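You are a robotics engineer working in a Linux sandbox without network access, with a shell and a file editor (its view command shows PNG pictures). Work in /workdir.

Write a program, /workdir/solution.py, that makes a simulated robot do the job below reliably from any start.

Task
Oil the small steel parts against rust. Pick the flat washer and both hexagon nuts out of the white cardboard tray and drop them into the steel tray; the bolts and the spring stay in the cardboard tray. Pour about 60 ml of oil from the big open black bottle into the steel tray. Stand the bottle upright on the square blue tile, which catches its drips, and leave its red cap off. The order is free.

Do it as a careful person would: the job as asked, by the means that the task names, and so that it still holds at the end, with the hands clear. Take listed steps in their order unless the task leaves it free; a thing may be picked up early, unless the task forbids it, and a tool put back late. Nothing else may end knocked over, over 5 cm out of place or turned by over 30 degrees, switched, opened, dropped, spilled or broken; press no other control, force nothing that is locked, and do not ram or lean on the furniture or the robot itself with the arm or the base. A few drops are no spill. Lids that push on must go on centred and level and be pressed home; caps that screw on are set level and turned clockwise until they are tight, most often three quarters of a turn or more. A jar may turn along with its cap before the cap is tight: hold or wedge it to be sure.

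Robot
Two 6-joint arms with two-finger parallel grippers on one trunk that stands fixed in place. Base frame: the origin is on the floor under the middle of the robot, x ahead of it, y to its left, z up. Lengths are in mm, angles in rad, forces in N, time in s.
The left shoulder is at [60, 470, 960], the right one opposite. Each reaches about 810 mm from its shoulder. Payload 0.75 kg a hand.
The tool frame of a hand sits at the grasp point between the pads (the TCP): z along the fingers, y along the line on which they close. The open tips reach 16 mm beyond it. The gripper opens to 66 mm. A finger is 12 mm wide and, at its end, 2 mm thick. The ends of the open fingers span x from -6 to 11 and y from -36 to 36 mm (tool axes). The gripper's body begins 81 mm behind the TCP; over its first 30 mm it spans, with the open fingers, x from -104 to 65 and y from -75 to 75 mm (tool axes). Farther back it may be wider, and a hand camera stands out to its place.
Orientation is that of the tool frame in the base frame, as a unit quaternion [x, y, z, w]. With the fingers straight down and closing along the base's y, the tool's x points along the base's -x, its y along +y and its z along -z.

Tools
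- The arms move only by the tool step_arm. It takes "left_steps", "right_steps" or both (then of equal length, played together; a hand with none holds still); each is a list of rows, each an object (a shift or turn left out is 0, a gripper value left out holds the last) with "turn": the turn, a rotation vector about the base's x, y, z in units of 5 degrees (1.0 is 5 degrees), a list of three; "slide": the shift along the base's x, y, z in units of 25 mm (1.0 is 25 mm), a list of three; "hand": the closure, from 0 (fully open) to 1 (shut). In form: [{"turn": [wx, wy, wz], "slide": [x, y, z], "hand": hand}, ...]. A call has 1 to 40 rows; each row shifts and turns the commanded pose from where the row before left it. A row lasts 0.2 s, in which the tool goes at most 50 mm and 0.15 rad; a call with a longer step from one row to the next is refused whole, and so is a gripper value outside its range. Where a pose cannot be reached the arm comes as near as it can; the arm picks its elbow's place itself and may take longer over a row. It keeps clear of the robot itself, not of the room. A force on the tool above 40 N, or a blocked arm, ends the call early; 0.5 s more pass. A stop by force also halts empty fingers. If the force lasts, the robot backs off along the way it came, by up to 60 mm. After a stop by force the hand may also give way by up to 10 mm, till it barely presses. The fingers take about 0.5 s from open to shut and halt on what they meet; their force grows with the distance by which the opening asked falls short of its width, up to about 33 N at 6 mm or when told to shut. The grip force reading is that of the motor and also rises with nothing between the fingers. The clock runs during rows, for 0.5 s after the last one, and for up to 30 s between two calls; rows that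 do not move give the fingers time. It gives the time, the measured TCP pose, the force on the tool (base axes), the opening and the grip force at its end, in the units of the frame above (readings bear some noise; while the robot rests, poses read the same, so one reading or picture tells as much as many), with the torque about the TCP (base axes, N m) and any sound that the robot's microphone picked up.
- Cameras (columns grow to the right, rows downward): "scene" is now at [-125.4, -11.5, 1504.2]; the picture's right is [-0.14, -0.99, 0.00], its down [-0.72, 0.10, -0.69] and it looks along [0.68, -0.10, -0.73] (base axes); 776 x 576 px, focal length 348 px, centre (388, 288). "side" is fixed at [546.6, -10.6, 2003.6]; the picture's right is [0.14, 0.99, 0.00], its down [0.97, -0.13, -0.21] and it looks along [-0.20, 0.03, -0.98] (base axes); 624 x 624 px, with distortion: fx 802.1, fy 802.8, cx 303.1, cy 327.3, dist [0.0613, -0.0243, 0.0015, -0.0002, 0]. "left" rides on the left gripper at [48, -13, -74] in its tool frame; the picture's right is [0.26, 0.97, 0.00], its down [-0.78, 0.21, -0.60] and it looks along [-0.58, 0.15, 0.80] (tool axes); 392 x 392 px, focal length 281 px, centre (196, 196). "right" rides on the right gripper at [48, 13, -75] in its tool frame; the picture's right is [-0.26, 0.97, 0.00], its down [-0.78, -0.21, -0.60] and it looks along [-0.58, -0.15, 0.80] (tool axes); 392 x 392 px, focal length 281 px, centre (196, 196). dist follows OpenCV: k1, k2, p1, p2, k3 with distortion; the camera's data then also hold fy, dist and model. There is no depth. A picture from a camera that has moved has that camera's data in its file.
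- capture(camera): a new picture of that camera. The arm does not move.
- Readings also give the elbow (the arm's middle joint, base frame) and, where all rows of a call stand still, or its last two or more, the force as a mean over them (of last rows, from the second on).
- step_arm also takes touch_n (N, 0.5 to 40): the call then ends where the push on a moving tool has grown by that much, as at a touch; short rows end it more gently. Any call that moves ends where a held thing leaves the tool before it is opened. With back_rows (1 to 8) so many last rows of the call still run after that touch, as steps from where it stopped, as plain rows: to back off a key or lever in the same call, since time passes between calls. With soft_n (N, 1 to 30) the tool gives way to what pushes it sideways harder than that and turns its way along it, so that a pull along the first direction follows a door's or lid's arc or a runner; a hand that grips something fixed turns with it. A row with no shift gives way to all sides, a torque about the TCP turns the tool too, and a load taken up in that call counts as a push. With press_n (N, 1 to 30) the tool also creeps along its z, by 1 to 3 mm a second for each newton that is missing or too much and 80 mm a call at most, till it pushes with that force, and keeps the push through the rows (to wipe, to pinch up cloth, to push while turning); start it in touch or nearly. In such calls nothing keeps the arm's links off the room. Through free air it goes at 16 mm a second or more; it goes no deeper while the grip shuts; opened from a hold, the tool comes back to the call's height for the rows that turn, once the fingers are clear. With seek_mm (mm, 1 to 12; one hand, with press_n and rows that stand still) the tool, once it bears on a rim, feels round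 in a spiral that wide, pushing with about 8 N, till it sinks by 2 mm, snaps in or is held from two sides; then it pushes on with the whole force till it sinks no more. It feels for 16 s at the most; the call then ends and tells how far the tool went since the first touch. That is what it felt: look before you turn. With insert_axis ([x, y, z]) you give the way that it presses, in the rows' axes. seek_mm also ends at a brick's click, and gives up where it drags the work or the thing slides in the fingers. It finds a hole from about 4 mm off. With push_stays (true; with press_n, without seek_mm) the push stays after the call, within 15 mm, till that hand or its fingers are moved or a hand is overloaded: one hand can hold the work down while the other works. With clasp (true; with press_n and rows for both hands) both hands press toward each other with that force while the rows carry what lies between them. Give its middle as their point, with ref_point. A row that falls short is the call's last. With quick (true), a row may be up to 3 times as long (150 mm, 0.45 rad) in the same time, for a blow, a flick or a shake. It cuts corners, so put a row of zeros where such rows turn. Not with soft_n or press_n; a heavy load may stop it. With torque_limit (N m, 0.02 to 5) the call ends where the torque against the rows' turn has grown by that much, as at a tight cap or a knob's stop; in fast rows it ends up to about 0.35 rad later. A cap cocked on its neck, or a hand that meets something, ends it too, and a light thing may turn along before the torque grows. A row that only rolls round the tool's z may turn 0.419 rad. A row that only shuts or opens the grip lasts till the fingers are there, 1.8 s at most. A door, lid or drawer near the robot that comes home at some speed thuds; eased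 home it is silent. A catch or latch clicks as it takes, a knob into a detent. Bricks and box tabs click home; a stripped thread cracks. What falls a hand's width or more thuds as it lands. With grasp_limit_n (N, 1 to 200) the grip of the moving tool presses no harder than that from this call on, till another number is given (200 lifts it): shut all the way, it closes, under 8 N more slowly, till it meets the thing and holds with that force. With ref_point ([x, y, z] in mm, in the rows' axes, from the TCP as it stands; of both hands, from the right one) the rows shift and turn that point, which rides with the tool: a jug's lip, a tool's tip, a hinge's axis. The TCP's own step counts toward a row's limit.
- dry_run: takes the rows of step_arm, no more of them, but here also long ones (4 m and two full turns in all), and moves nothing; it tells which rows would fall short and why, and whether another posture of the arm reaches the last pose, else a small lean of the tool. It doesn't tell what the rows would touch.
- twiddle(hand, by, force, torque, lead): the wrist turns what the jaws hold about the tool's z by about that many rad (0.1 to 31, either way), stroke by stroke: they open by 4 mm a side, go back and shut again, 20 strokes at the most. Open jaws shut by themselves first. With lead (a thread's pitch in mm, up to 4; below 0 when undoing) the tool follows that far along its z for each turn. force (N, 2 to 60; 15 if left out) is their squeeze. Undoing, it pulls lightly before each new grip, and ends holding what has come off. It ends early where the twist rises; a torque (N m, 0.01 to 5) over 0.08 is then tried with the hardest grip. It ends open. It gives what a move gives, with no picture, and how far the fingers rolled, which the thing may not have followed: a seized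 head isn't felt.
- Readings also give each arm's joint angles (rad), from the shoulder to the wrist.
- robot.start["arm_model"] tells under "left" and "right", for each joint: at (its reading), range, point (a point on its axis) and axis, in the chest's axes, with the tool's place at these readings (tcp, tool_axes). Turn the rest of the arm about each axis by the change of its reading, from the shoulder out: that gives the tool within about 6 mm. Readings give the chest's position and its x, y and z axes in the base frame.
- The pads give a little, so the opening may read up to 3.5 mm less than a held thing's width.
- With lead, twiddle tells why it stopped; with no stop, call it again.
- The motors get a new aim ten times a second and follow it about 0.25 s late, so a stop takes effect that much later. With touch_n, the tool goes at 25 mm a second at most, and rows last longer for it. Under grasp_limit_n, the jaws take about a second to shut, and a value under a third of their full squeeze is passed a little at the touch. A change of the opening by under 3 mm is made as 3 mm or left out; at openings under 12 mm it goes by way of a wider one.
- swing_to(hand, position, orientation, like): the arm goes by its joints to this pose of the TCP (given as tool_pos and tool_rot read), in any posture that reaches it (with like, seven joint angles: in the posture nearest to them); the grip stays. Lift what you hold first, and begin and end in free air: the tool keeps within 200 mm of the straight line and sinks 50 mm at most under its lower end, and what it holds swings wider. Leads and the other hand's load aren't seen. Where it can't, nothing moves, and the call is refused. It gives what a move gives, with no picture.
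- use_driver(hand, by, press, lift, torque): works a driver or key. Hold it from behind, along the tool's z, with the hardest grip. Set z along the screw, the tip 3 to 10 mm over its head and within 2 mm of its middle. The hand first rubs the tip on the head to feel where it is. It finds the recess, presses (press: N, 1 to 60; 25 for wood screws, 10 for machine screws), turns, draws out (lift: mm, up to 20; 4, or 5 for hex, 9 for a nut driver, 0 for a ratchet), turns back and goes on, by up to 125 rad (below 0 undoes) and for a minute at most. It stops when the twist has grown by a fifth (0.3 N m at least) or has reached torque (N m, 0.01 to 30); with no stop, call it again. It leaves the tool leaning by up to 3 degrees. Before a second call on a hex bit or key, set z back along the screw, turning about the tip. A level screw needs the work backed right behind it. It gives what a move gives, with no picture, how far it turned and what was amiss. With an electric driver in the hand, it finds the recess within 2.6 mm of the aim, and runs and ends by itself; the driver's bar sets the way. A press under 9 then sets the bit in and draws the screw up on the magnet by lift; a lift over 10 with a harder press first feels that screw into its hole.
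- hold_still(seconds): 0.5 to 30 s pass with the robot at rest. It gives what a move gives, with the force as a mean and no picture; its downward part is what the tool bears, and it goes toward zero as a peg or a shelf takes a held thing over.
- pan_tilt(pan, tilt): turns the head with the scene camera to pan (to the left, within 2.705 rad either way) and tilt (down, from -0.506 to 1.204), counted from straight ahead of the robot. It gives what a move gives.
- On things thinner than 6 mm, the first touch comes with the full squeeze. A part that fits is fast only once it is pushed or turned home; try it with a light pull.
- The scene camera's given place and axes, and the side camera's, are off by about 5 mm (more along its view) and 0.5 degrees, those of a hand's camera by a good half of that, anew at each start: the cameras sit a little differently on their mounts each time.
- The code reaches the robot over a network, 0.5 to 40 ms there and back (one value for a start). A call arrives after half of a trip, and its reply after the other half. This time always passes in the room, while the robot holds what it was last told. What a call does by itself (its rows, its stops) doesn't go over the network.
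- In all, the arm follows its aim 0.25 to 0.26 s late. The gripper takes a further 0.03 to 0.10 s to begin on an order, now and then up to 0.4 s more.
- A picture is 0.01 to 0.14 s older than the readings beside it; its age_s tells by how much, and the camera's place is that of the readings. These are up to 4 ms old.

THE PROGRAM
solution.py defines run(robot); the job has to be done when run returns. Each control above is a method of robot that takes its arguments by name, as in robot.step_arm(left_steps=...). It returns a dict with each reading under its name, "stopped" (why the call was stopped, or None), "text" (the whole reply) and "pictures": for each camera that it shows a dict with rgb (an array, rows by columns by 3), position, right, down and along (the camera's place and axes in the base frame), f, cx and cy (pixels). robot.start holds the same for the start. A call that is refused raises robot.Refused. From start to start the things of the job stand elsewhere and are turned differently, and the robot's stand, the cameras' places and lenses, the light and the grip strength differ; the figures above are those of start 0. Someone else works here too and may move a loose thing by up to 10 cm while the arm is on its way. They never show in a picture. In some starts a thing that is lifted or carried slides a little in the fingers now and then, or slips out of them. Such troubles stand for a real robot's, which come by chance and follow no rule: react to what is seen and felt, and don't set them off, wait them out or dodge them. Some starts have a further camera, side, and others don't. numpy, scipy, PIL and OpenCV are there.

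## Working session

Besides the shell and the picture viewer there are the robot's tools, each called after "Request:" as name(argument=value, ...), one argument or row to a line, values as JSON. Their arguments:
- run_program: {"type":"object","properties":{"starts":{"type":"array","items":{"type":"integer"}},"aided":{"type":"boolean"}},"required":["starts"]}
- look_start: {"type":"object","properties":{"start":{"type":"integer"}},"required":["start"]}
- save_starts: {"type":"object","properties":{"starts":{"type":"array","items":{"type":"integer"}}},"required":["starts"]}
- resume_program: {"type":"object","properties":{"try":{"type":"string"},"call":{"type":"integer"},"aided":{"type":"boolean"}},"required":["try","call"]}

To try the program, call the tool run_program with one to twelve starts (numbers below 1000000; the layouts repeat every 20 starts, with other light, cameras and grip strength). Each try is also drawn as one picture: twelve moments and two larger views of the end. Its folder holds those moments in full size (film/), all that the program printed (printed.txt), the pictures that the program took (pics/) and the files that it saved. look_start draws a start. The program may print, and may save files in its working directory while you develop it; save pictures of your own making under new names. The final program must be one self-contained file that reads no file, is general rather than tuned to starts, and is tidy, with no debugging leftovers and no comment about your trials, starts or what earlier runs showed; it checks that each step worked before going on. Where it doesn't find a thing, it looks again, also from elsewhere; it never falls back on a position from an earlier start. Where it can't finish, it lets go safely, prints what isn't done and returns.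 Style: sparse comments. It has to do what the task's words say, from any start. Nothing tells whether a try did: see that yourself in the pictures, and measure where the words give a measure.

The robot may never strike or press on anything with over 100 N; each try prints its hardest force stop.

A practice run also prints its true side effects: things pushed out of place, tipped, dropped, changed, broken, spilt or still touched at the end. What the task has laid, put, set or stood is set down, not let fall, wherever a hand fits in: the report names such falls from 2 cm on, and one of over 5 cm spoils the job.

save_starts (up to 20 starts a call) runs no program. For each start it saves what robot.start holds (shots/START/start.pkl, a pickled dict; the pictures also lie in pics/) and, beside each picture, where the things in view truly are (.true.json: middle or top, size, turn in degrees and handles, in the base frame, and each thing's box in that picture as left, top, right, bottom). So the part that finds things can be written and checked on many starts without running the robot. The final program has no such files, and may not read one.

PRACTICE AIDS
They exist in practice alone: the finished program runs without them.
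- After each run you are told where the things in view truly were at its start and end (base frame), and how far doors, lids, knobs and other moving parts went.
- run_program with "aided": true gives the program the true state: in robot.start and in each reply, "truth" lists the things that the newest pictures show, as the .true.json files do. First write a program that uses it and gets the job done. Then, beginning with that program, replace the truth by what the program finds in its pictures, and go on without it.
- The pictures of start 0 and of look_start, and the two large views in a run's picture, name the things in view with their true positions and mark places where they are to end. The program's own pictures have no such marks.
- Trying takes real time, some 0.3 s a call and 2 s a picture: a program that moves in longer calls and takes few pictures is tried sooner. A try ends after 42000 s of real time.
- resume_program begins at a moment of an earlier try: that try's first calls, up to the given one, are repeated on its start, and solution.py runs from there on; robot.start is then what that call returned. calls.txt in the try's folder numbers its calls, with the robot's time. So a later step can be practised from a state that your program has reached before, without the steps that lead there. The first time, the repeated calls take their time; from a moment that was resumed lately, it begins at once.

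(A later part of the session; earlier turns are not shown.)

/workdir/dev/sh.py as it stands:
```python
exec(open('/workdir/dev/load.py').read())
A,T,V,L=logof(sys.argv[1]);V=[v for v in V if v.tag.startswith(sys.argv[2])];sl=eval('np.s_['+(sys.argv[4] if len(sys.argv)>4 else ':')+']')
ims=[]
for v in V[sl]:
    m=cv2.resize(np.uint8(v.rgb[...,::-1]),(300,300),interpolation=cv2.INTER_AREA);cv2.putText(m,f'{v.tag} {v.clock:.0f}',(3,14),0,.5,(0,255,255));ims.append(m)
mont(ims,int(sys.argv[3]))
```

```bash
cd /workdir; cut -c1-112 runs/015_start6/out.txt | sed -n 8,80p; echo; grep -n "pinch\|seen\|grip\|lifted\|done\|float32" runs/015_start1/out.txt | cut -c1-150
```

```text
[(np.float32(0.83), 'nut', array([295.3,  48.9, 914. ])), (np.float32(0.83), 'nut', array([312.2, 157.2, 914. ])
pinch nut [295.3  48.9 914. ] 0.43 -175.0 [ -8.7  -0.8 -99.6] 23.2
hover    t=89.0 l p=[306.9  49.7 967.3] err=[ 1.5 -0.  -0.6] [ 0.3 -0.1 -0. ] F=[ 2.  -3.3  6.3] w=23.4 q=[1.02,
seen [array([0., 0., 0.])]
d30      t=90.2 l p=[305.5  49.1 961.6] err=[ 0.6 -0.7 -0.3] [ 0.2 -0.2 -0.2] F=[ 2.4 -4.3  6.1] w=23.4 q=[1.02,
d24      t=91.2 l p=[305.   49.8 955.8] err=[ 0.6  0.1 -0.1] [ 0.2 -0.2 -0.2] F=[ 2.7 -3.5  6.6] w=23.4 q=[1.02,
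d19      t=92.1 l p=[303.5  48.5 950.5] err=[-0.4 -1.1 -0.5] [-0.3  0.1  0. ] F=[ 2.1 -3.9  5.8] w=23.4 q=[1.02,
d15      t=93.0 l p=[302.8  49.6 946.2] err=[-0.8 -0.  -0.8] [-0.2  0.1  0. ] F=[ 2.8 -5.1  5.4] w=23.4 q=[1.02,
d11      t=93.9 l p=[303.8  49.8 942.5] err=[ 0.6  0.2 -0.6] [ 0.2  0.  -0.2] F=[-1.5  4.7  2.8] w=23.4 q=[1.02,
d8       t=94.8 l p=[302.7  49.5 940.4] err=[-0.3 -0.   0.3] [ 0.1  0.  -0.2] F=[ 3.5 -4.4  7.2] w=23.4 q=[1.03,
d5       t=95.8 l p=[302.6  48.4 937.4] err=[-0.1 -1.1  0.3] [-0.3 -0.1 -0.1] F=[ 3.5 -6.2  7.9] w=23.1 q=[1.03,
d2.5     t=96.7 l p=[302.   48.3 934.7] err=[-0.5 -1.2  0.1] [-0.3 -0.1 -0.1] F=[ 5.3 -7.6  8.9] w=23.1 q=[1.03,
d0       t=97.6 l p=[301.9  48.4 934.3] err=[-0.4 -1.1  2.2] [-0.3 -0.1 -0.1] F=[ 1.9 -3.8  6.8] w=23.1 q=[1.03,
grip     t=99.0 l p=[302.   48.6 933.9] err=[-0.3 -0.9  1.8] [-0.3 -0.1 -0.1] F=[ 1.  -3.   6.1] w=17.5 q=[1.03,
lifted   t=102.1 l p=[ 312.7   50.5 1055.3] err=[-0.5  0.1 -1.3] [-0.1  0.2  0.2] F=[-14.4  19.7 -11.7] w=17.5 q
drop     t=105.4 l p=[410.9  53.  993.4] err=[2.2 0.2 3.5] [ 0.  -0.4  0.4] F=[ 2.4 -3.6  5.9] w=17.5 q=[0.88, 0
[(np.float32(0.83), 'nut', array([312.2, 157.2, 914. ])), (np.float32(0.87), 'washer', array([318.9, 126.7, 914.
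pinch nut [312.2 157.2 914. ] 0.98 70.0 [  5.9  16.3 -98.5] 21.6
hover    t=119.3 l p=[307.9 144.4 966.5] err=[ 0.7  0.8 -0.9] [ 0.3 -0.3 -0.4] F=[ 0.2 -1.7  6.2] w=21.3 q=[1.0,
seen [array([ 0.1, -0.5,  0. ])]
d30      t=120.4 l p=[308.  144.6 961.6] err=[0.4 0.5 0. ] [ 0.1 -0.1 -0.1] F=[ 1.3 -3.   6.3] w=21.3 q=[1.0, 0.
d24      t=121.4 l p=[307.6 145.1 956.2] err=[-0.4  0.1  0.5] [ 0.1 -0.1 -0.1] F=[ 0.1 -2.2  6.1] w=21.3 q=[1.0,
d19      t=122.3 l p=[308.6 145.6 950.9] err=[ 0.3 -0.2  0.2] [ 0.1 -0.1  0. ] F=[ 0.6 -1.6  5.5] w=21.3 q=[1.0,
d15      t=123.2 l p=[309.2 146.2 946.1] err=[ 0.7 -0.3 -0.7] [0.1 0.  0.1] F=[ 0.7 -3.2  6.3] w=21.3 q=[0.99, 0
d11      t=124.1 l p=[308.7 146.9 943. ] err=[-0.1 -0.2  0.2] [0.1 0.  0.1] F=[ 0.8 -3.5  6.1] w=21.3 q=[1.0, 0.
d8       t=125.1 l p=[308.6 148.  937. ] err=[-0.4  0.4 -2.9] [-0.   0.1 -0. ] F=[ 1.9 -3.7  5.4] w=21.3 q=[0.99
d5       t=126.0 l p=[308.9 148.5 936. ] err=[-0.2  0.4 -1. ] [-0.1  0.1 -0. ] F=[ 0.3 -4.2  5.5] w=21.3 q=[0.99
d2.5     t=126.9 l p=[309.1 148.2 935.9] err=[-0.2 -0.3  1.4] [-0.1 -0.  -0. ] F=[ 1.7 -1.7  6. ] w=21.3 q=[0.99
d0       t=127.8 l p=[310.  148.7 933.4] err=[ 0.6 -0.2  1.4] [-0.3 -0.1 -0. ] F=[ 0.2 -2.1  6.7] w=21.3 q=[0.99
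grip     t=129.2 l p=[310.1 148.8 933.3] err=[ 0.7 -0.1  1.3] [-0.3 -0.1 -0. ] F=[-1.9  2.   4.2] w=17.1 q=[0.99
lifted   t=132.3 l p=[ 301.   127.5 1052. ] err=[-1.  -1.  -3.1] [-0.1  0.6 -0.2] F=[-7.9 15.2 -7.6] w=17.1 q=[1
drop     t=135.8 l p=[404.8  84.3 989.5] err=[ 1.4  0.4 -0.3] [-0.1 -0.2  0.1] F=[ 1.3 -2.1  6.9] w=17.1 q=[0.85
[(np.float32(0.87), 'washer', array([318.4, 126.7, 914. ]))]
pinch washer [318.4 126.7 914. ] 0.68 180.0 [  8.7  -0.  -99.6] 33.0
hover    t=151.3 l p=[315.2 126.1 967.4] err=[-0.2 -0.6  0.9] [ 0.  -0.3  0. ] F=[ 1.1 -1.9  5.7] w=25.9 q=[0.98
seen [array([-0.5, -0.1,  0. ])]
d30      t=152.2 l p=[316.3 126.9 960.8] err=[0.9 0.2 0.2] [-0.1 -0.1  0.1] F=[ 1.1 -2.3  6.7] w=25.9 q=[0.97, 0
d24      t=153.2 l p=[316.6 127.1 954.8] err=[0.6 0.5 0.2] [-0.1 -0.1 -0. ] F=[ 0.7 -1.6  6.4] w=25.9 q=[0.97, 0
d19      t=154.1 l p=[316.9 126.3 950. ] err=[ 0.5 -0.3  0.4] [ 0.1  0.1 -0.4] F=[ 0.8 -2.4  5.7] w=25.9 q=[0.97
d15      t=155.0 l p=[316.7 126.7 945.4] err=[-0.1  0.1 -0.2] [-0.1 -0.  -0.1] F=[ 0.5 -2.7  6.9] w=25.9 q=[0.97
d11      t=155.9 l p=[317.3 125.6 941. ] err=[ 0.2 -1.  -0.7] [-0.1  0.1 -0. ] F=[ 0.1 -3.3  6.8] w=25.9 q=[0.97
d8       t=156.9 l p=[316.9 126.6 938.5] err=[-0.4  0.  -0.2] [-0.1  0.1 -0. ] F=[ 0.3 -1.8  6.7] w=25.9 q=[0.97
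d5       t=157.8 l p=[317.5 127.1 935.2] err=[-0.1  0.4 -0.4] [ 0.1 -0.  -0.1] F=[ 0.6 -0.9  5.1] w=25.9 q=[0.97
spread   t=160.2 l p=[318.2 127.6 933.7] err=[ 0.6  1.  -2. ] [ 0.3 -0.3 -0.2] F=[-3.6  5.1  1.6] w=32.9 q=[0.97
d3       t=161.2 l p=[317.3 127.2 933.1] err=[-0.5  0.6 -0.5] [ 0.2 -0.  -0.1] F=[-3.3  4.2  2.1] w=32.9 q=[0.97
d1.5     t=162.1 l p=[317.3 127.2 931.9] err=[-0.6  0.6 -0.3] [0.3 0.1 0. ] F=[-4.   4.5  1.2] w=32.9 q=[0.97, 0
d0       t=163.0 l p=[318.1 125.9 931. ] err=[ 0.  -0.7  0.3] [-0.1  0.2  0.1] F=[-0.3 -1.6  6.7] w=33.2 q=[0.97
d-1      t=163.9 l p=[318.4 125.7 930.9] err=[ 0.2 -0.9  1.2] [-0.2  0.1  0.1] F=[ 2.8 -5.  11.4] w=33.2 q=[0.97
d-2      t=164.9 l p=[318.5 125.7 930.9] err=[ 0.2 -0.9  2.2] [-0.2  0.1  0.1] F=[ 1.6 -3.3 11.3] w=33.2 q=[0.97
grip     t=166.2 l p=[319.1 126.1 930.9] err=[ 0.8 -0.5  2.2] [-0.1 -0.1  0. ] F=[ 2.2 -2.9  8.9] w=25.9 q=[0.97
lifted   t=169.3 l p=[ 307.5  127.4 1051.7] err=[ 0.3  0.8 -3.5] [ 0.1  0.3 -0. ] F=[ 0.4 -0.1 -8.9] w=25.9 q=[0
drop     t=173.2 l p=[439.8  67.8 988.4] err=[ 1.3  0.6 -1.6] [-0.   0.3  0. ] F=[-0.8  0.6  4.5] w=25.9 q=[0.82
[]
done 3
steel    t=182.2 l p=[ 408.4   94.1 1089.6] err=[-2.1 -0.7  0.6] [-0.2  0.1 -0.5] F=[-15.7  12.   -7.1] w=66.1 q
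steel    t=185.0 l p=[ 393.8  118.2 1067.9] err=[ 0.7 -0.8 -0. ] [-0.2  0.1 -0.4] F=[ 15.1 -11.9   5.5] w=66.1 q

7:done     t=70.6 l p=[ 200.   331.6 1253.6] err=[-2.6  6.2 -0.3] [-0.1 -0.8  0.4] F=[ 3.7 -4.7 11. ] w=66.0 q=[0.8, -0.47, 1.35, -0.01, 2.04, -0.0] 
8:[(np.float32(0.84), 'nut', array([317.8, 159. , 914. ])), (np.float32(0.83), 'nut', array([301.6,  50.8, 914. ])), (np.float32(0.85), 'washer', arra
9:pinch nut [317.8 159.  914. ] 0.92 75.0 [  4.5  16.8 -98.5] 22.3
11:seen [array([ 0.6, -0.9,  0. ])]
21:grip     t=102.1 l p=[318.  151.4 931.9] err=[ 1.7  1.3 -0.1] [-0.1 -0.   0.3] F=[ 1.1 -0.9  5.5] w=17.2 q=[0.95, 0.3, 1.6, -0.12, 1.37, -0.85] 
22:lifted   t=105.3 l p=[ 311.4  130.6 1053.1] err=[ 0.8  1.6 -2. ] [0.  0.3 0.3] F=[-8.6 15.4 -9.5] w=15.6 q=[0.98, 0.3, 1.21, -0.11, 1.78, -0.87] 
24:[(np.float32(0.83), 'nut', array([301.6,  50.8, 914. ])), (np.float32(0.85), 'washer', array([324.4, 128.5, 914. ]))]
25:pinch nut [301.6  50.8 914. ] 0.42 -175.0 [ -8.7  -0.8 -99.6] 23.1
27:seen [array([-0.5,  0.4,  0. ])]
34:lifted   t=133.8 l p=[ 317.5   52.7 1058.5] err=[-1.3 -0.1  1.9] [-0.5  0.2  0.2] F=[-14.9  20.4 -10.8] w=22.6 q=[0.98, 0.53, 0.81, 0.1, 1.86, 1.08
35:[(np.float32(0.83), 'nut', array([301.1,  50.8, 914. ])), (np.float32(0.86), 'washer', array([324.3, 129. , 914. ]))]
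36:pinch nut [301.1  50.8 914. ] 0.42 -175.0 [ -8.7  -0.8 -99.6] 23.1
38:seen [array([-0.1,  0.5,  0. ])]
46:lifted   t=153.4 l p=[ 317.9   53.8 1056.7] err=[-1.   0.9  0.1] [-0.3  0.1  0. ] F=[-14.8  20.5 -11.2] w=22.6 q=[0.98, 0.53, 0.82, 0.1, 1.85, 1.07
47:[(np.float32(0.83), 'nut', array([301.1,  50.8, 914. ])), (np.float32(0.86), 'washer', array([324.4, 128.5, 914. ]))]
48:pinch nut [301.1  50.8 914. ] 0.42 -175.0 [ -8.7  -0.8 -99.6] 23.1
50:seen [array([0.5, 0.1, 0. ])]
59:lifted   t=173.9 l p=[ 318.4   52.9 1056.7] err=[-0.9  0.6  0.1] [-0.1  0.3  0.3] F=[-14.6  20.1 -11.9] w=23.2 q=[0.98, 0.54, 0.8, 0.1, 1.86, 1.08]
60:[(np.float32(0.84), 'nut', array([301.1,  50.8, 914. ])), (np.float32(0.86), 'washer', array([324.4, 128.5, 914. ]))]
61:pinch nut [301.1  50.8 914. ] 0.46 -170.0 [ -8.6  -1.5 -99.6] 23.6
63:seen [array([0., 0., 0.])]
73:grip     t=193.4 l p=[308.2  51.  932.2] err=[ 0.3 -1.   0.1] [-0.3 -0.2 -0.1] F=[ 3.4 -4.6  6.1] w=17.6 q=[1.0, 0.5, 1.28, 0.1, 1.41, 1.14] 
74:lifted   t=196.6 l p=[ 317.2   54.1 1051.9] err=[-1.4  0.2 -4.7] [0.5 0.8 0.1] F=[-13.6  19.9 -11.1] w=17.6 q=[0.97, 0.53, 0.83, 0.11, 1.85, 1.16] 
76:[(np.float32(0.86), 'washer', array([324.3, 129. , 914. ]))]
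77:pinch washer [324.3 129.  914. ] 0.7 180.0 [  8.7  -0.  -99.6] 33.0
79:seen [array([-0.4, -0.5,  0. ])]
93:grip     t=229.0 l p=[324.5 128.1 931.1] err=[ 0.3 -0.4  2.4] [-0.1 -0.2  0.1] F=[-7.9 10.9  4.9] w=26.0 q=[0.94, 0.27, 1.65, -0.06, 1.18, 0.96] 
94:lifted   t=232.2 l p=[ 311.9  128.5 1050.2] err=[-1.3  0.  -5. ] [0.4 0.6 0.3] F=[ 0.9 -0.1 -8.3] w=26.0 q=[0.96, 0.19, 1.36, -0.05, 1.57, 0.96] 
96:done 2
```

```bash
cd /workdir; python3 dev/sh.py 015_start6 parts 6 "3:33"
```

```text
(no output)
```

View /workdir/v/m.png

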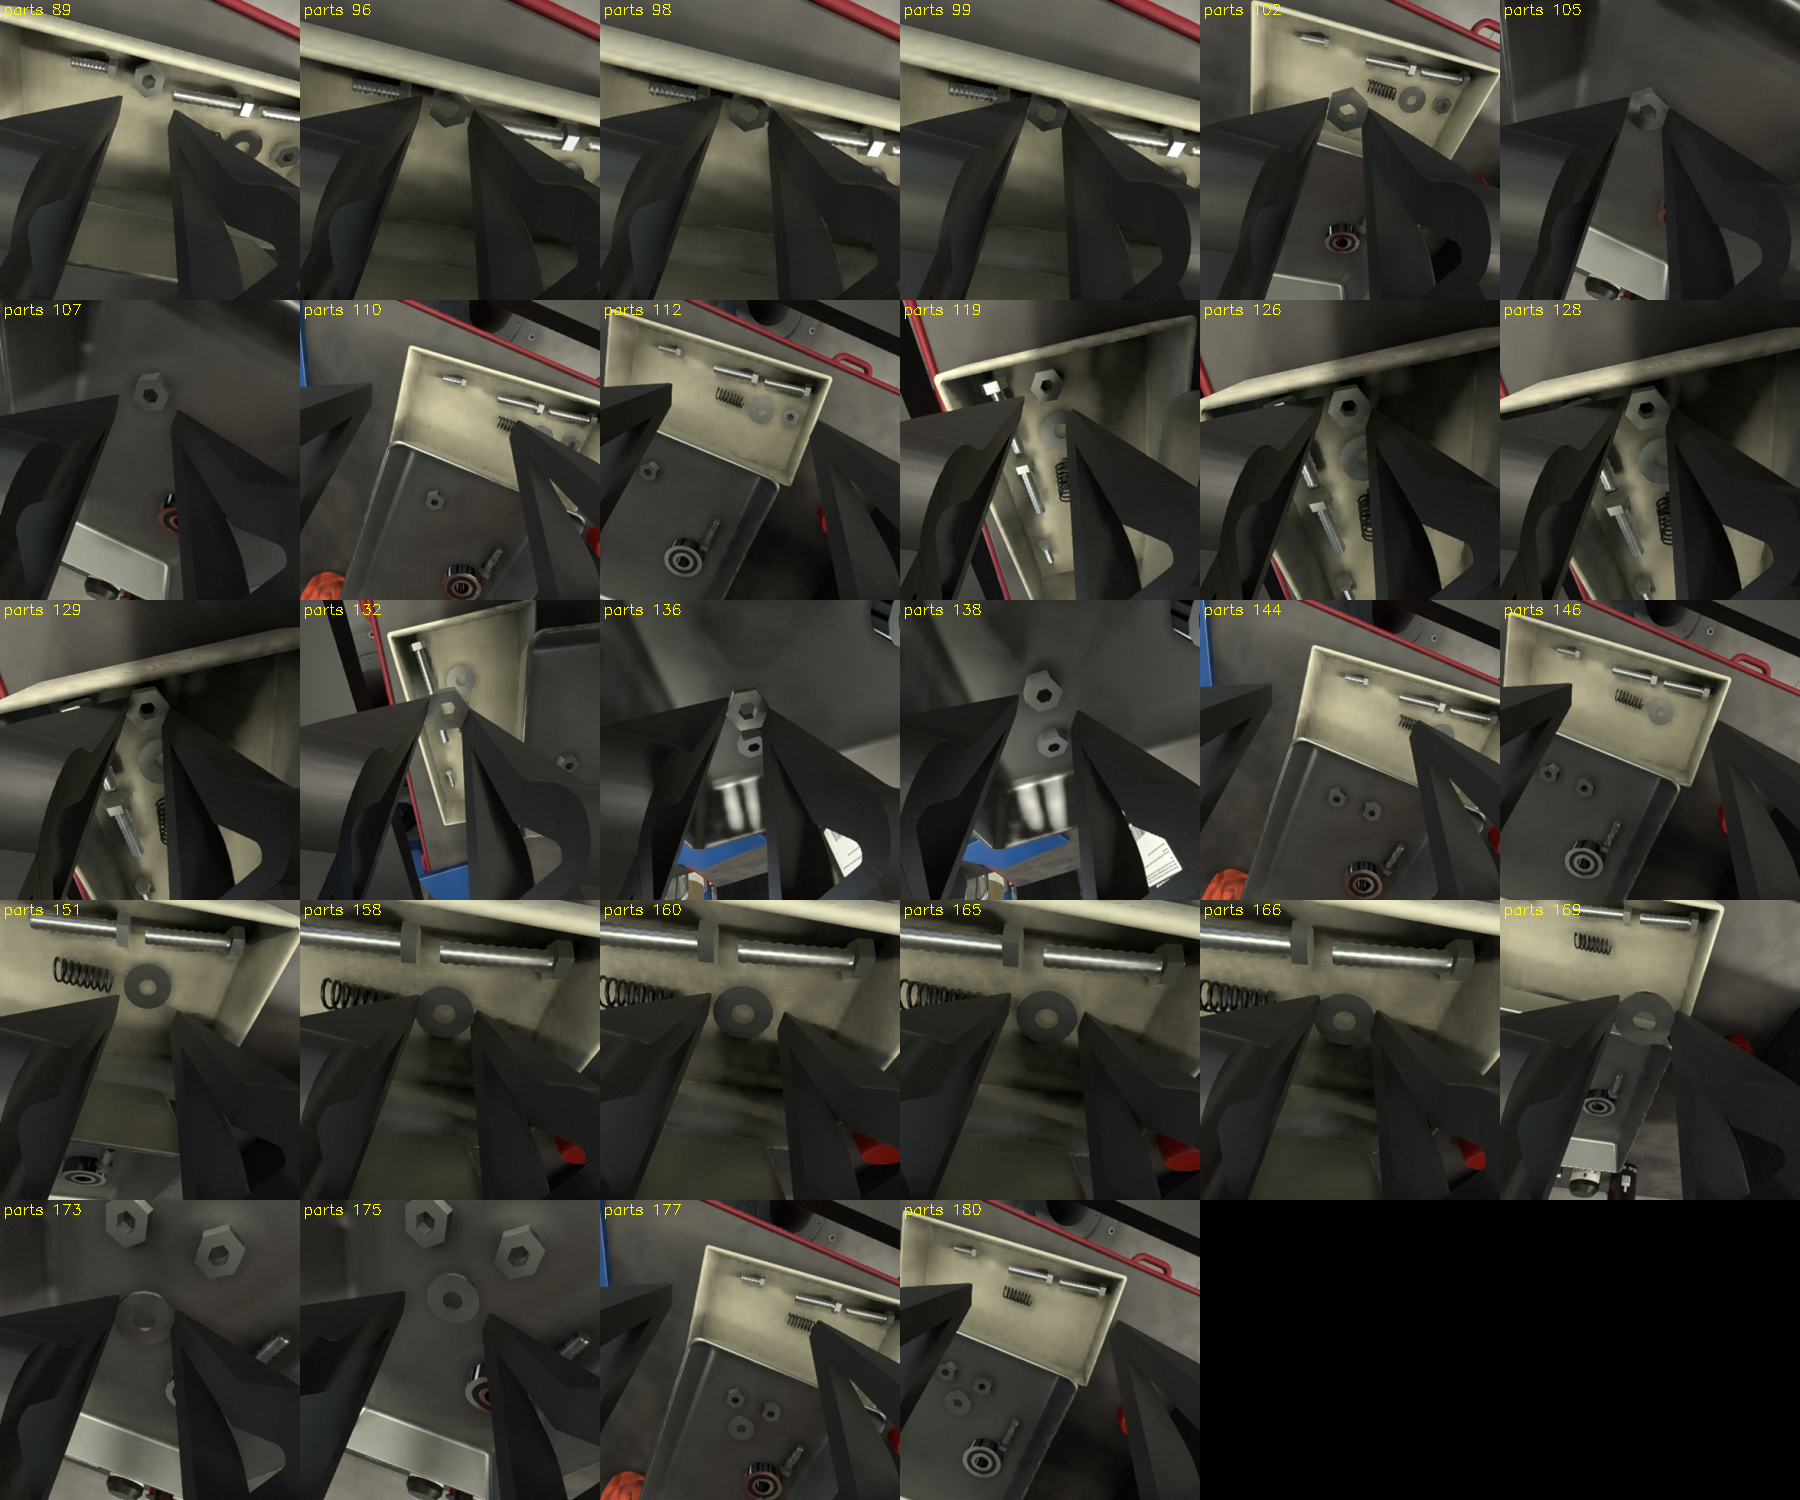

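```bash
cd /workdir; cut -c1-130 runs/015_start1/out.txt | sed -n 17,74p;  python3 dev/sh.py 015_start1 parts 6 "3:33"
```

```text
d8       t=97.9 l p=[316.2 148.4 940.3] err=[ 0.3 -0.3  0.5] [ 0.1 -0.1 -0.1] F=[ 0.8 -2.5  5.4] w=22.6 q=[0.95, 0.3, 1.58, -0.12,
d5       t=98.8 l p=[315.8 149.4 937.3] err=[-0.1  0.2  0.4] [-0.1 -0.1 -0.1] F=[ 1.2 -3.3  5.1] w=22.6 q=[0.95, 0.3, 1.59, -0.12,
d2.5     t=99.8 l p=[316.6 148.7 934.1] err=[ 0.5 -0.9 -0.3] [-0.1 -0.1 -0.1] F=[ 0.9 -3.5  6.1] w=22.6 q=[0.95, 0.3, 1.59, -0.12,
d0       t=100.7 l p=[317.7 151.2 931.8] err=[ 1.4  1.2 -0.2] [-0.1  0.1  0.3] F=[ 1.2 -4.2  5.9] w=22.6 q=[0.95, 0.3, 1.6, -0.11,
grip     t=102.1 l p=[318.  151.4 931.9] err=[ 1.7  1.3 -0.1] [-0.1 -0.   0.3] F=[ 1.1 -0.9  5.5] w=17.2 q=[0.95, 0.3, 1.6, -0.12,
lifted   t=105.3 l p=[ 311.4  130.6 1053.1] err=[ 0.8  1.6 -2. ] [0.  0.3 0.3] F=[-8.6 15.4 -9.5] w=15.6 q=[0.98, 0.3, 1.21, -0.11
drop     t=109.0 l p=[409.3  50.1 989.4] err=[-0.6  0.1 -0.5] [ 0.   0.1 -0.1] F=[ 1.9 -3.2  5.9] w=15.6 q=[0.87, 0.47, 1.16, 0.02
[(np.float32(0.83), 'nut', array([301.6,  50.8, 914. ])), (np.float32(0.85), 'washer', array([324.4, 128.5, 914. ]))]
pinch nut [301.6  50.8 914. ] 0.42 -175.0 [ -8.7  -0.8 -99.6] 23.1
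hover    t=124.7 l p=[312.4  50.5 967. ] err=[ 0.8 -1.2 -0.9] [ 0.2 -0.2 -0.5] F=[ 14.9 -19.5   3.2] w=22.6 q=[0.99, 0.5, 1.16, 0.
seen [array([-0.5,  0.4,  0. ])]
d30      t=125.9 l p=[311.4  51.  960.8] err=[ 0.9 -1.  -1.1] [ 0.1 -0.2 -0.5] F=[ 15.2 -20.4   2.7] w=22.6 q=[0.99, 0.5, 1.18, 0.
d24      t=126.8 l p=[309.8  52.2 955.7] err=[-0.2  0.1 -0.2] [ 0.  -0.3 -0.2] F=[ 13.4 -19.4   2.5] w=22.6 q=[0.99, 0.49, 1.21, 0
d19      t=127.8 l p=[310.   51.  955.3] err=[ 0.4 -1.   4.3] [-0.5 -0.3 -0.1] F=[ 10.3 -14.3   2.4] w=22.6 q=[0.99, 0.49, 1.21, 0
d15      t=128.7 l p=[308.3  51.5 950.2] err=[-1.  -0.4  3.2] [-0.4  0.   0. ] F=[ 11.  -14.5   2.7] w=22.6 q=[0.99, 0.49, 1.23, 0
d11      t=129.7 l p=[309.3  52.  947.5] err=[0.4 0.1 4.4] [-0.4 -0.3  0. ] F=[  7.6 -12.5   3.8] w=22.6 q=[0.99, 0.49, 1.24, 0.09
d2.5     t=130.6 l p=[308.   51.7 940.6] err=[-0.2 -0.2  6. ] [-0.6 -0.5 -0. ] F=[ 4.9 -7.6  5.7] w=22.6 q=[1.0, 0.49, 1.26, 0.09,
lifted   t=133.8 l p=[ 317.5   52.7 1058.5] err=[-1.3 -0.1  1.9] [-0.5  0.2  0.2] F=[-14.9  20.4 -10.8] w=22.6 q=[0.98, 0.53, 0.81
[(np.float32(0.83), 'nut', array([301.1,  50.8, 914. ])), (np.float32(0.86), 'washer', array([324.3, 129. , 914. ]))]
pinch nut [301.1  50.8 914. ] 0.42 -175.0 [ -8.7  -0.8 -99.6] 23.1
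hover    t=143.3 l p=[312.5  50.3 966.1] err=[ 1.4 -1.3 -1.8] [ 0.  -0.2 -0.4] F=[ 14.1 -19.7   2.2] w=22.6 q=[0.99, 0.5, 1.16, 0.
seen [array([-0.1,  0.5,  0. ])]
d30      t=144.6 l p=[311.4  51.5 961. ] err=[ 0.9 -0.5 -0.9] [ 0.  -0.3 -0.4] F=[ 13.9 -20.    2.3] w=22.6 q=[0.99, 0.5, 1.19, 0.
d24      t=145.5 l p=[310.5  52.2 957.9] err=[0.5 0.1 2. ] [ 0.  -0.3  0. ] F=[ 11.9 -17.3   2.6] w=22.6 q=[0.99, 0.5, 1.2, 0.09, 
d19      t=146.4 l p=[309.6  51.6 952.7] err=[-0.  -0.4  1.7] [-0.2 -0.1  0.1] F=[ 11.6 -17.7   2.9] w=22.6 q=[0.99, 0.5, 1.22, 0.
d15      t=147.4 l p=[309.2  52.1 949.4] err=[-0.1  0.1  2.4] [-0.2 -0.1  0. ] F=[ 10.6 -14.2   2.9] w=22.6 q=[0.99, 0.5, 1.23, 0.
d11      t=148.3 l p=[308.9  51.8 945.6] err=[-0.  -0.1  2.5] [-0.4 -0.3 -0.1] F=[  8.6 -13.8   3.2] w=22.6 q=[1.0, 0.49, 1.24, 0.
d8       t=149.3 l p=[309.   51.7 945.6] err=[ 0.3 -0.2  5.5] [-0.4 -0.3 -0.1] F=[ 5.4 -6.7  4.2] w=22.6 q=[1.0, 0.5, 1.24, 0.09, 
d2.5     t=150.2 l p=[308.3  51.4 940.1] err=[ 0.1 -0.5  5.5] [-0.7 -0.4 -0.1] F=[ 1.8 -2.1  1. ] w=22.6 q=[1.0, 0.5, 1.26, 0.09, 
lifted   t=153.4 l p=[ 317.9   53.8 1056.7] err=[-1.   0.9  0.1] [-0.3  0.1  0. ] F=[-14.8  20.5 -11.2] w=22.6 q=[0.98, 0.53, 0.82
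[(np.float32(0.83), 'nut', array([301.1,  50.8, 914. ])), (np.float32(0.86), 'washer', array([324.4, 128.5, 914. ]))]
pinch nut [301.1  50.8 914. ] 0.42 -175.0 [ -8.7  -0.8 -99.6] 23.1
hover    t=162.9 l p=[312.1  50.7 966.5] err=[ 1.  -0.9 -1.4] [ 0.1 -0.3 -0.3] F=[ 14.1 -19.    3.1] w=23.2 q=[0.99, 0.5, 1.16, 0.
seen [array([0.5, 0.1, 0. ])]
d30      t=164.1 l p=[311.3  51.  961.3] err=[ 0.2 -0.6 -0.6] [ 0.1 -0.3 -0.3] F=[ 12.5 -19.3   2.8] w=23.2 q=[0.99, 0.5, 1.18, 0.
d24      t=165.0 l p=[310.6  51.  957. ] err=[ 0.  -0.6  1. ] [-0.1 -0.1 -0.2] F=[ 11.3 -17.9   3.2] w=23.2 q=[0.99, 0.5, 1.2, 0.0
d19      t=166.0 l p=[310.   51.6 952.3] err=[-0.2  0.   1.3] [ 0.  -0.1 -0.1] F=[ 10.4 -17.    3. ] w=23.2 q=[0.99, 0.5, 1.21, 0.
d15      t=166.9 l p=[310.   51.4 948.9] err=[ 0.2 -0.1  1.9] [-0.1 -0.2 -0.1] F=[ 10.3 -15.3   3.2] w=23.2 q=[0.99, 0.5, 1.22, 0.
d11      t=167.8 l p=[310.2  51.4 945.1] err=[ 0.7 -0.1  2.1] [-0.3 -0.3 -0.1] F=[  9.4 -14.3   3.2] w=23.2 q=[0.99, 0.5, 1.24, 0.
d8       t=168.8 l p=[309.5  51.3 942.9] err=[ 0.3 -0.2  2.9] [-0.4 -0.1 -0. ] F=[  7.7 -13.    3. ] w=23.2 q=[0.99, 0.5, 1.24, 0.
d5       t=169.7 l p=[309.3  51.4 941.1] err=[ 0.3 -0.1  4.1] [-0.5 -0.1 -0. ] F=[  7.3 -10.1   5.1] w=23.2 q=[0.99, 0.5, 1.25, 0.
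d2.5     t=170.7 l p=[309.5  51.6 939.8] err=[0.7 0.1 5.2] [-0.4 -0.4 -0. ] F=[ 5.6 -6.3  3.6] w=23.2 q=[1.0, 0.5, 1.25, 0.09, 1.4
lifted   t=173.9 l p=[ 318.4   52.9 1056.7] err=[-0.9  0.6  0.1] [-0.1  0.3  0.3] F=[-14.6  20.1 -11.9] w=23.2 q=[0.98, 0.54, 0.8,
[(np.float32(0.84), 'nut', array([301.1,  50.8, 914. ])), (np.float32(0.86), 'washer', array([324.4, 128.5, 914. ]))]
pinch nut [301.1  50.8 914. ] 0.46 -170.0 [ -8.6  -1.5 -99.6] 23.6
hover    t=183.2 l p=[311.8  53.  966.7] err=[ 0.8  0.5 -1.2] [ 0.2  0.  -0.1] F=[ 4.8 -4.5  5.9] w=23.8 q=[0.99, 0.49, 1.18, 0.09
seen [array([0., 0., 0.])]
d30      t=184.4 l p=[311.5  52.4 963.5] err=[ 1.  -0.1  1.6] [-0.2 -0.1 -0.1] F=[ 3.2 -3.6  4.6] w=23.8 q=[0.99, 0.49, 1.2, 0.1, 
d24      t=185.3 l p=[310.2  52.4 956.7] err=[0.2 0.1 0.7] [-0.2 -0.1 -0.3] F=[ 2.8 -3.1  6.1] w=23.8 q=[0.99, 0.49, 1.22, 0.1, 1.
d19      t=186.2 l p=[309.9  51.6 950.4] err=[ 0.3 -0.6 -0.6] [ 0.2  0.  -0.3] F=[ 2.3 -2.3  6.3] w=23.8 q=[0.99, 0.5, 1.22, 0.1, 
d15      t=187.2 l p=[309.4  52.3 945. ] err=[ 0.1  0.1 -2. ] [0.1 0.  0.2] F=[ 4.1 -4.4  5.7] w=23.8 q=[0.99, 0.5, 1.24, 0.1, 1.4
d11      t=188.1 l p=[309.2  51.7 943.4] err=[ 0.3 -0.4  0.4] [-0.  -0.1  0.2] F=[ 3.6 -4.   5.6] w=23.8 q=[0.99, 0.5, 1.25, 0.1, 
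d8       t=189.1 l p=[308.4  51.8 941.2] err=[-0.3 -0.3  1.2] [-0.1  0.1 -0.2] F=[ 1.7 -3.6  6.7] w=23.8 q=[0.99, 0.5, 1.25, 0.1, 
d5       t=190.2 l p=[308.7  51.2 937.5] err=[ 0.4 -0.9  0.5] [-0.2 -0.  -0.1] F=[ 1.8 -1.4  5.6] w=23.6 q=[0.99, 0.5, 1.26, 0.1, 
d2.5     t=191.2 l p=[308.5  51.1 934.8] err=[ 0.4 -0.9  0.3] [-0.2 -0.1 -0.1] F=[ 3.7 -2.6  6.9] w=23.6 q=[1.0, 0.5, 1.27, 0.1, 1
d0       t=192.1 l p=[308.4  50.8 932.5] err=[ 0.5 -1.2  0.4] [-0.3 -0.2 -0.1] F=[ 6.4 -8.8  9.3] w=23.2 q=[1.0, 0.5, 1.27, 0.1, 1
grip     t=193.4 l p=[308.2  51.  932.2] err=[ 0.3 -1.   0.1] [-0.3 -0.2 -0.1] F=[ 3.4 -4.6  6.1] w=17.6 q=[1.0, 0.5, 1.28, 0.1, 1
lifted   t=196.6 l p=[ 317.2   54.1 1051.9] err=[-1.4  0.2 -4.7] [0.5 0.8 0.1] F=[-13.6  19.9 -11.1] w=17.6 q=[0.97, 0.53, 0.83, 0
```

View /workdir/v/m.png

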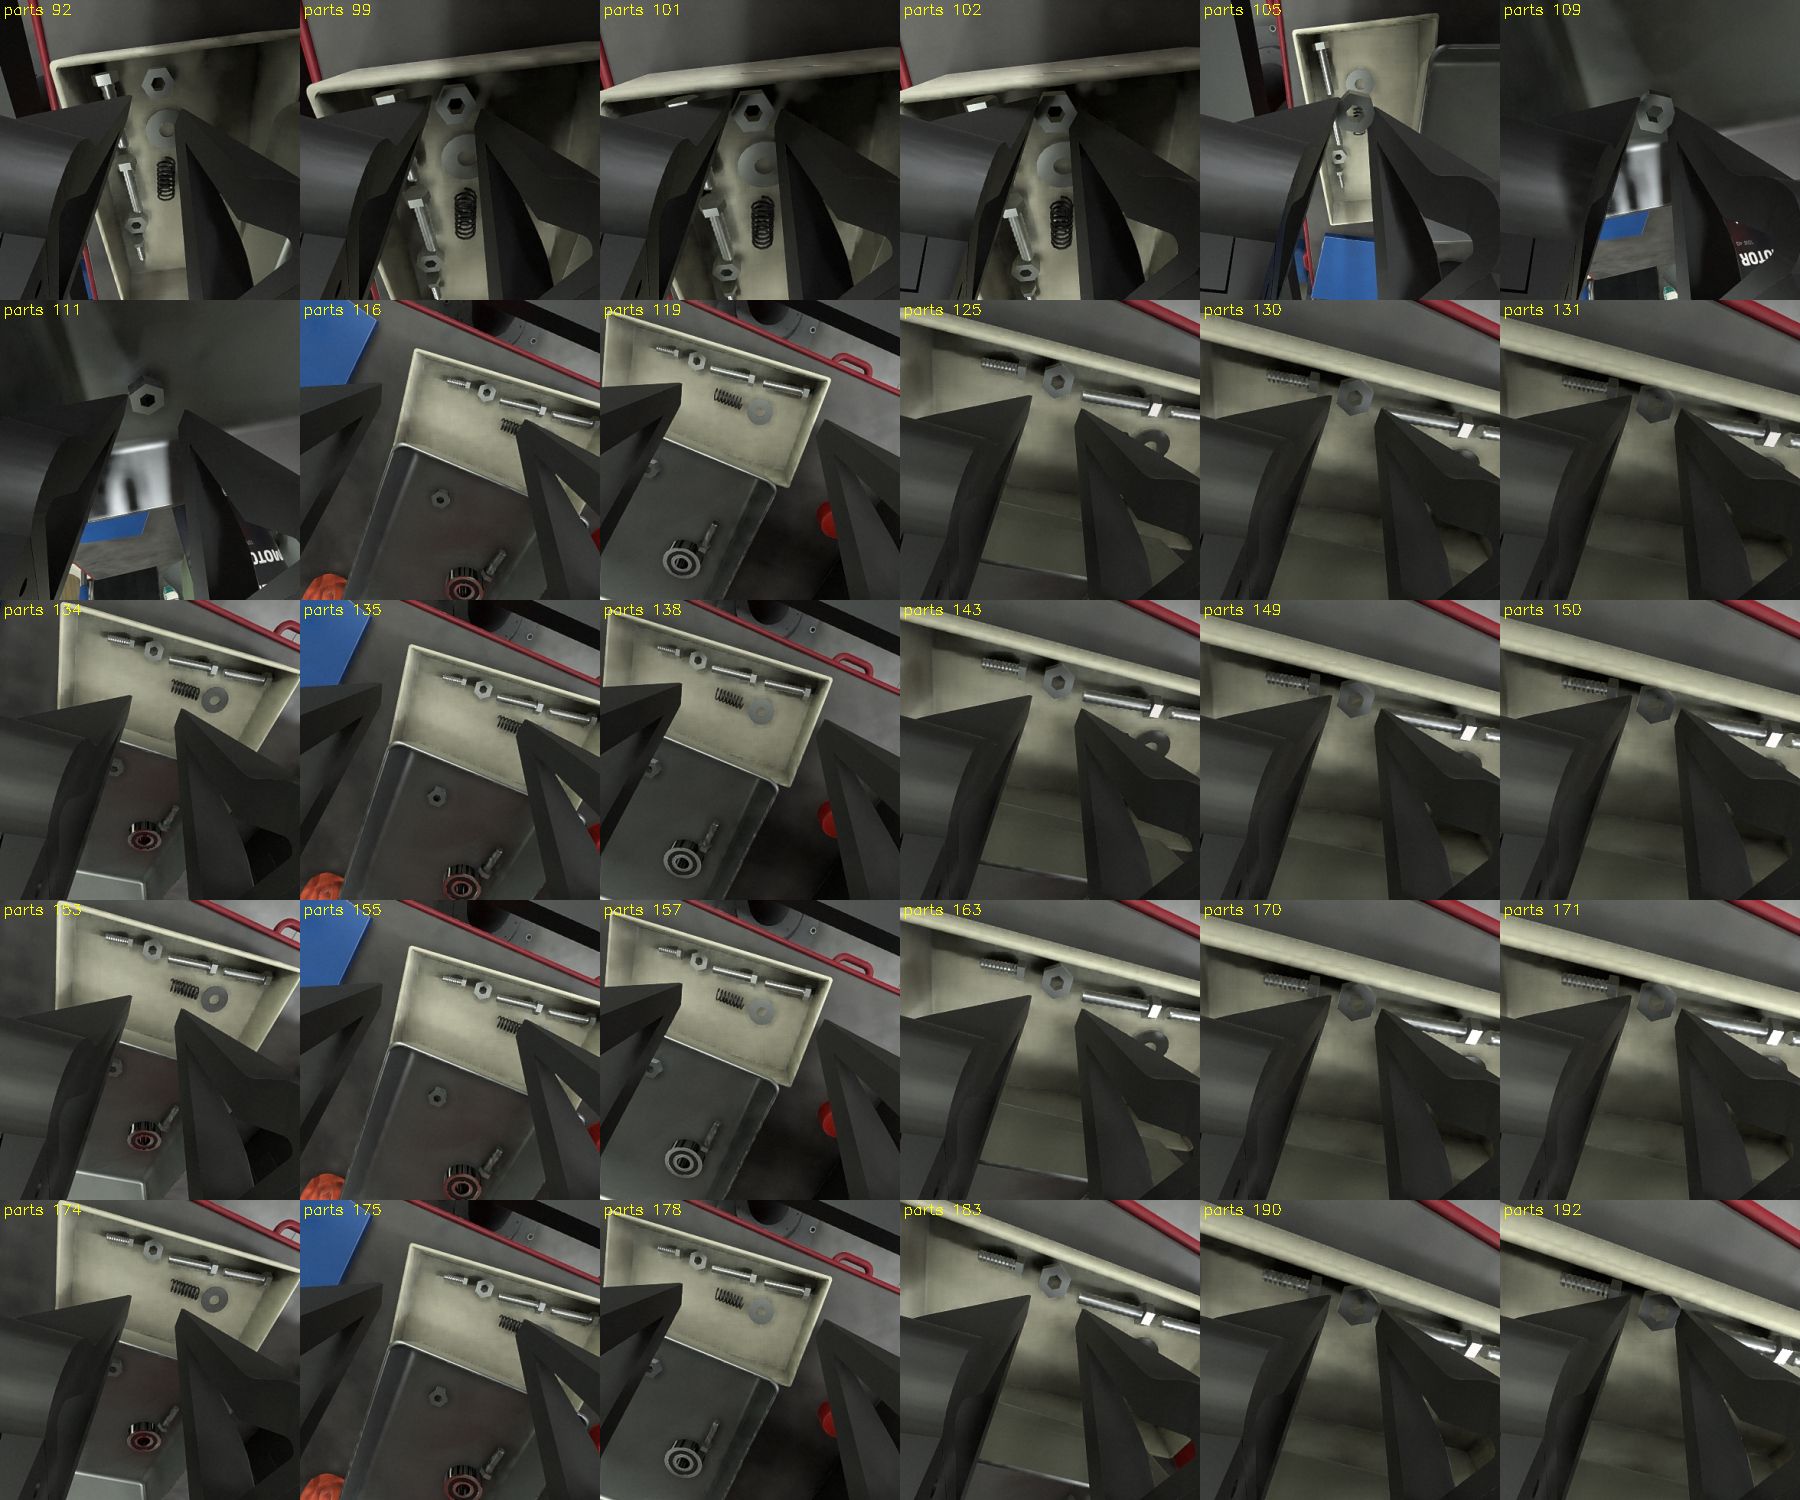

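```bash
cd /workdir; for s in 1 3 5; do echo $s; grep -A20 "pinch washer" runs/015_start$s/out.txt | tail -11 | cut -c1-112; grep "^drop" runs/015_start$s/out.txt | cut -c1-112; done;  python3 dev/sh.py 015_start1 parts 6 "32:50"
```

```text
1
spread   t=222.9 l p=[323.9 129.  935.2] err=[ 0.2  0.5 -0.5] [ 0.  -0.  -0.1] F=[ 5.6 -8.7  2.7] w=32.6 q=[0.94
d3       t=223.9 l p=[323.1 130.5 931.7] err=[-0.7  2.  -2. ] [0.2 0.1 0.1] F=[-4.9  8.1 -0.3] w=32.6 q=[0.94, 0
d1.5     t=224.8 l p=[322.9 130.6 931.1] err=[-1.1  2.2 -1. ] [0.3 0.2 0.1] F=[-7.1  9.1  1. ] w=32.6 q=[0.94, 0
d0       t=225.8 l p=[323.8 128.8 931.2] err=[-0.3  0.4  0.5] [-0.1  0.1  0.1] F=[-2.5  2.2  6.5] w=33.2 q=[0.94
d-1      t=226.7 l p=[324.2 127.8 931.2] err=[ 0.1 -0.6  1.5] [-0.4 -0.1  0.1] F=[-3.3  3.3  6.8] w=33.2 q=[0.94
d-2      t=227.7 l p=[324.3 127.8 931.2] err=[ 0.1 -0.7  2.5] [-0.2 -0.2  0.1] F=[-2.7  3.7  6.4] w=32.8 q=[0.94
grip     t=229.0 l p=[324.5 128.1 931.1] err=[ 0.3 -0.4  2.4] [-0.1 -0.2  0.1] F=[-7.9 10.9  4.9] w=26.0 q=[0.94
lifted   t=232.2 l p=[ 311.9  128.5 1050.2] err=[-1.3  0.  -5. ] [0.4 0.6 0.3] F=[ 0.9 -0.1 -8.3] w=26.0 q=[0.96
drop     t=236.1 l p=[ 446.4   67.9 1006.3] err=[0. 0. 0.] [0. 0. 0.] F=[  7.9 -10.8   6. ] w=0.0 q=[0.8, 0.51, 
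done 2
steel    t=241.3 l p=[ 413.2  100.1 1083.4] err=[-1.   2.5 -3.2] [-0.6 -0.1  0.1] F=[ 15.4 -12.9   5.4] w=66.0 q
drop     t=109.0 l p=[409.3  50.1 989.4] err=[-0.6  0.1 -0.5] [ 0.   0.1 -0.1] F=[ 1.9 -3.2  5.9] w=15.6 q=[0.87
drop     t=200.2 l p=[414.8  89.9 991.3] err=[0.3 0.8 1.5] [-0.5 -0.6  0. ] F=[ 1.5 -2.5  6. ] w=17.6 q=[0.81, 0
drop     t=236.1 l p=[ 446.4   67.9 1006.3] err=[0. 0. 0.] [0. 0. 0.] F=[  7.9 -10.8   6. ] w=0.0 q=[0.8, 0.51, 
3
spread   t=159.9 l p=[315.8 125.8 934.3] err=[ 0.3 -0.7 -1.4] [-0.1 -0.  -0.1] F=[-0.7  1.5 -1.1] w=32.9 q=[0.96
d3       t=160.8 l p=[316.4 127.1 933.5] err=[ 0.7  0.6 -0.2] [-0.1  0.1  0.2] F=[ 0.6 -2.8  5.9] w=32.9 q=[0.96
d1.5     t=161.8 l p=[316.1 127.6 931.2] err=[ 0.3  1.1 -1. ] [-0.1  0.1  0.2] F=[ 2.3 -2.5  5.2] w=32.9 q=[0.96
d0       t=162.7 l p=[316.1 127.6 931.2] err=[0.1 1.1 0.5] [-0.1  0.1  0.2] F=[ 1.9 -2.7  5.8] w=32.9 q=[0.96, 0
d-1      t=163.6 l p=[316.6 126.9 930.7] err=[0.6 0.4 1. ] [-0.1 -0.  -0. ] F=[-3.9  7.4  3. ] w=32.9 q=[0.96, 0
d-2      t=164.5 l p=[316.5 126.9 930.7] err=[0.4 0.4 2. ] [ 0.  -0.2 -0.1] F=[-2.   5.6  4.7] w=32.9 q=[0.96, 0
grip     t=165.8 l p=[316.3 126.7 930.6] err=[0.2 0.2 1.9] [-0.1 -0.2 -0.1] F=[-1.8  1.7  6.7] w=25.9 q=[0.96, 0
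lifted   t=169.0 l p=[ 306.4  126.2 1051.5] err=[ 1.3 -0.3 -3.7] [0.1 0.3 0. ] F=[ 1.3 -1.  -7.4] w=25.9 q=[0.98
drop     t=172.9 l p=[436.3  67.5 986.1] err=[ 0.7  0.6 -3.9] [0.1 0.5 0.2] F=[ 2.8 -3.3  5.5] w=25.9 q=[0.82, 0
[]
done 3
drop     t=104.5 l p=[404.5  52.4 989.7] err=[-1.2 -0.1 -0.2] [-0.1 -0.4 -0.6] F=[ 2.7 -3.4  4.8] w=17.5 q=[0.88
drop     t=135.1 l p=[399.   80.5 989.4] err=[-1.6 -3.1 -0.4] [-0.2  0.3 -0.1] F=[ 2.1 -1.8  6.7] w=17.3 q=[0.85
drop     t=172.9 l p=[436.3  67.5 986.1] err=[ 0.7  0.6 -3.9] [0.1 0.5 0.2] F=[ 2.8 -3.3  5.5] w=25.9 q=[0.82, 0
5
spread   t=156.4 l p=[327.  178.2 936.8] err=[-0.4 -0.1  1.1] [-0.2 -0.   0.3] F=[ 0.3  0.6 -1. ] w=32.6 q=[0.86
d3       t=157.3 l p=[327.1 178.6 933.7] err=[-0.5  0.4 -0. ] [ 0.1 -0.   0.3] F=[-1.1  0.6  4.7] w=32.6 q=[0.86
d1.5     t=158.2 l p=[327.6 177.8 932.1] err=[-0.1 -0.5 -0.1] [-0.1 -0.2 -0.2] F=[ 0.7 -1.6  5.7] w=32.6 q=[0.86
d0       t=159.2 l p=[327.3 178.  930.7] err=[-0.5 -0.2 -0. ] [ 0.  -0.2 -0.2] F=[-3.6  2.4  2.7] w=32.5 q=[0.86
d-1      t=160.1 l p=[327.3 178.  930.7] err=[-0.6 -0.2  1. ] [ 0.  -0.2 -0.2] F=[-2.   1.7  5.1] w=32.5 q=[0.86
d-2      t=161.0 l p=[327.4 178.1 930.6] err=[-0.6 -0.1  1.9] [ 0.  -0.2 -0.1] F=[-1.3 -0.4  7.9] w=32.5 q=[0.86
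grip     t=162.4 l p=[328.  178.6 930.6] err=[0.  0.3 1.9] [ 0. -0.  0.] F=[-0.7  0.3  7.3] w=25.8 q=[0.86, 0.16
lifted   t=165.5 l p=[ 316.4  177.5 1049.5] err=[-0.5 -0.7 -5.8] [ 0.3  0.6 -0.2] F=[ 1.9 -1.9 -9. ] w=25.8 q=[0
drop     t=169.4 l p=[447.5 115.7 989.9] err=[-0.2 -2.7 -0.2] [-0.  -0.  -0.2] F=[ 0.6 -2.1  5.7] w=25.8 q=[0.74
[]
done 3
drop     t=103.4 l p=[413.2 100.5 988.8] err=[ 0.3  0.3 -0.9] [-0.2  0.1  0.1] F=[ 0.9 -1.   6.2] w=15.5 q=[0.81
drop     t=134.9 l p=[417.  139.2 992.3] err=[-0.8  0.3  2.3] [-0.6 -0.1 -0.1] F=[ 1.  -2.5  6.9] w=17.7 q=[0.74
drop     t=169.4 l p=[447.5 115.7 989.9] err=[-0.2 -2.7 -0.2] [-0.  -0.  -0.2] F=[ 0.6 -2.1  5.7] w=25.8 q=[0.74
```

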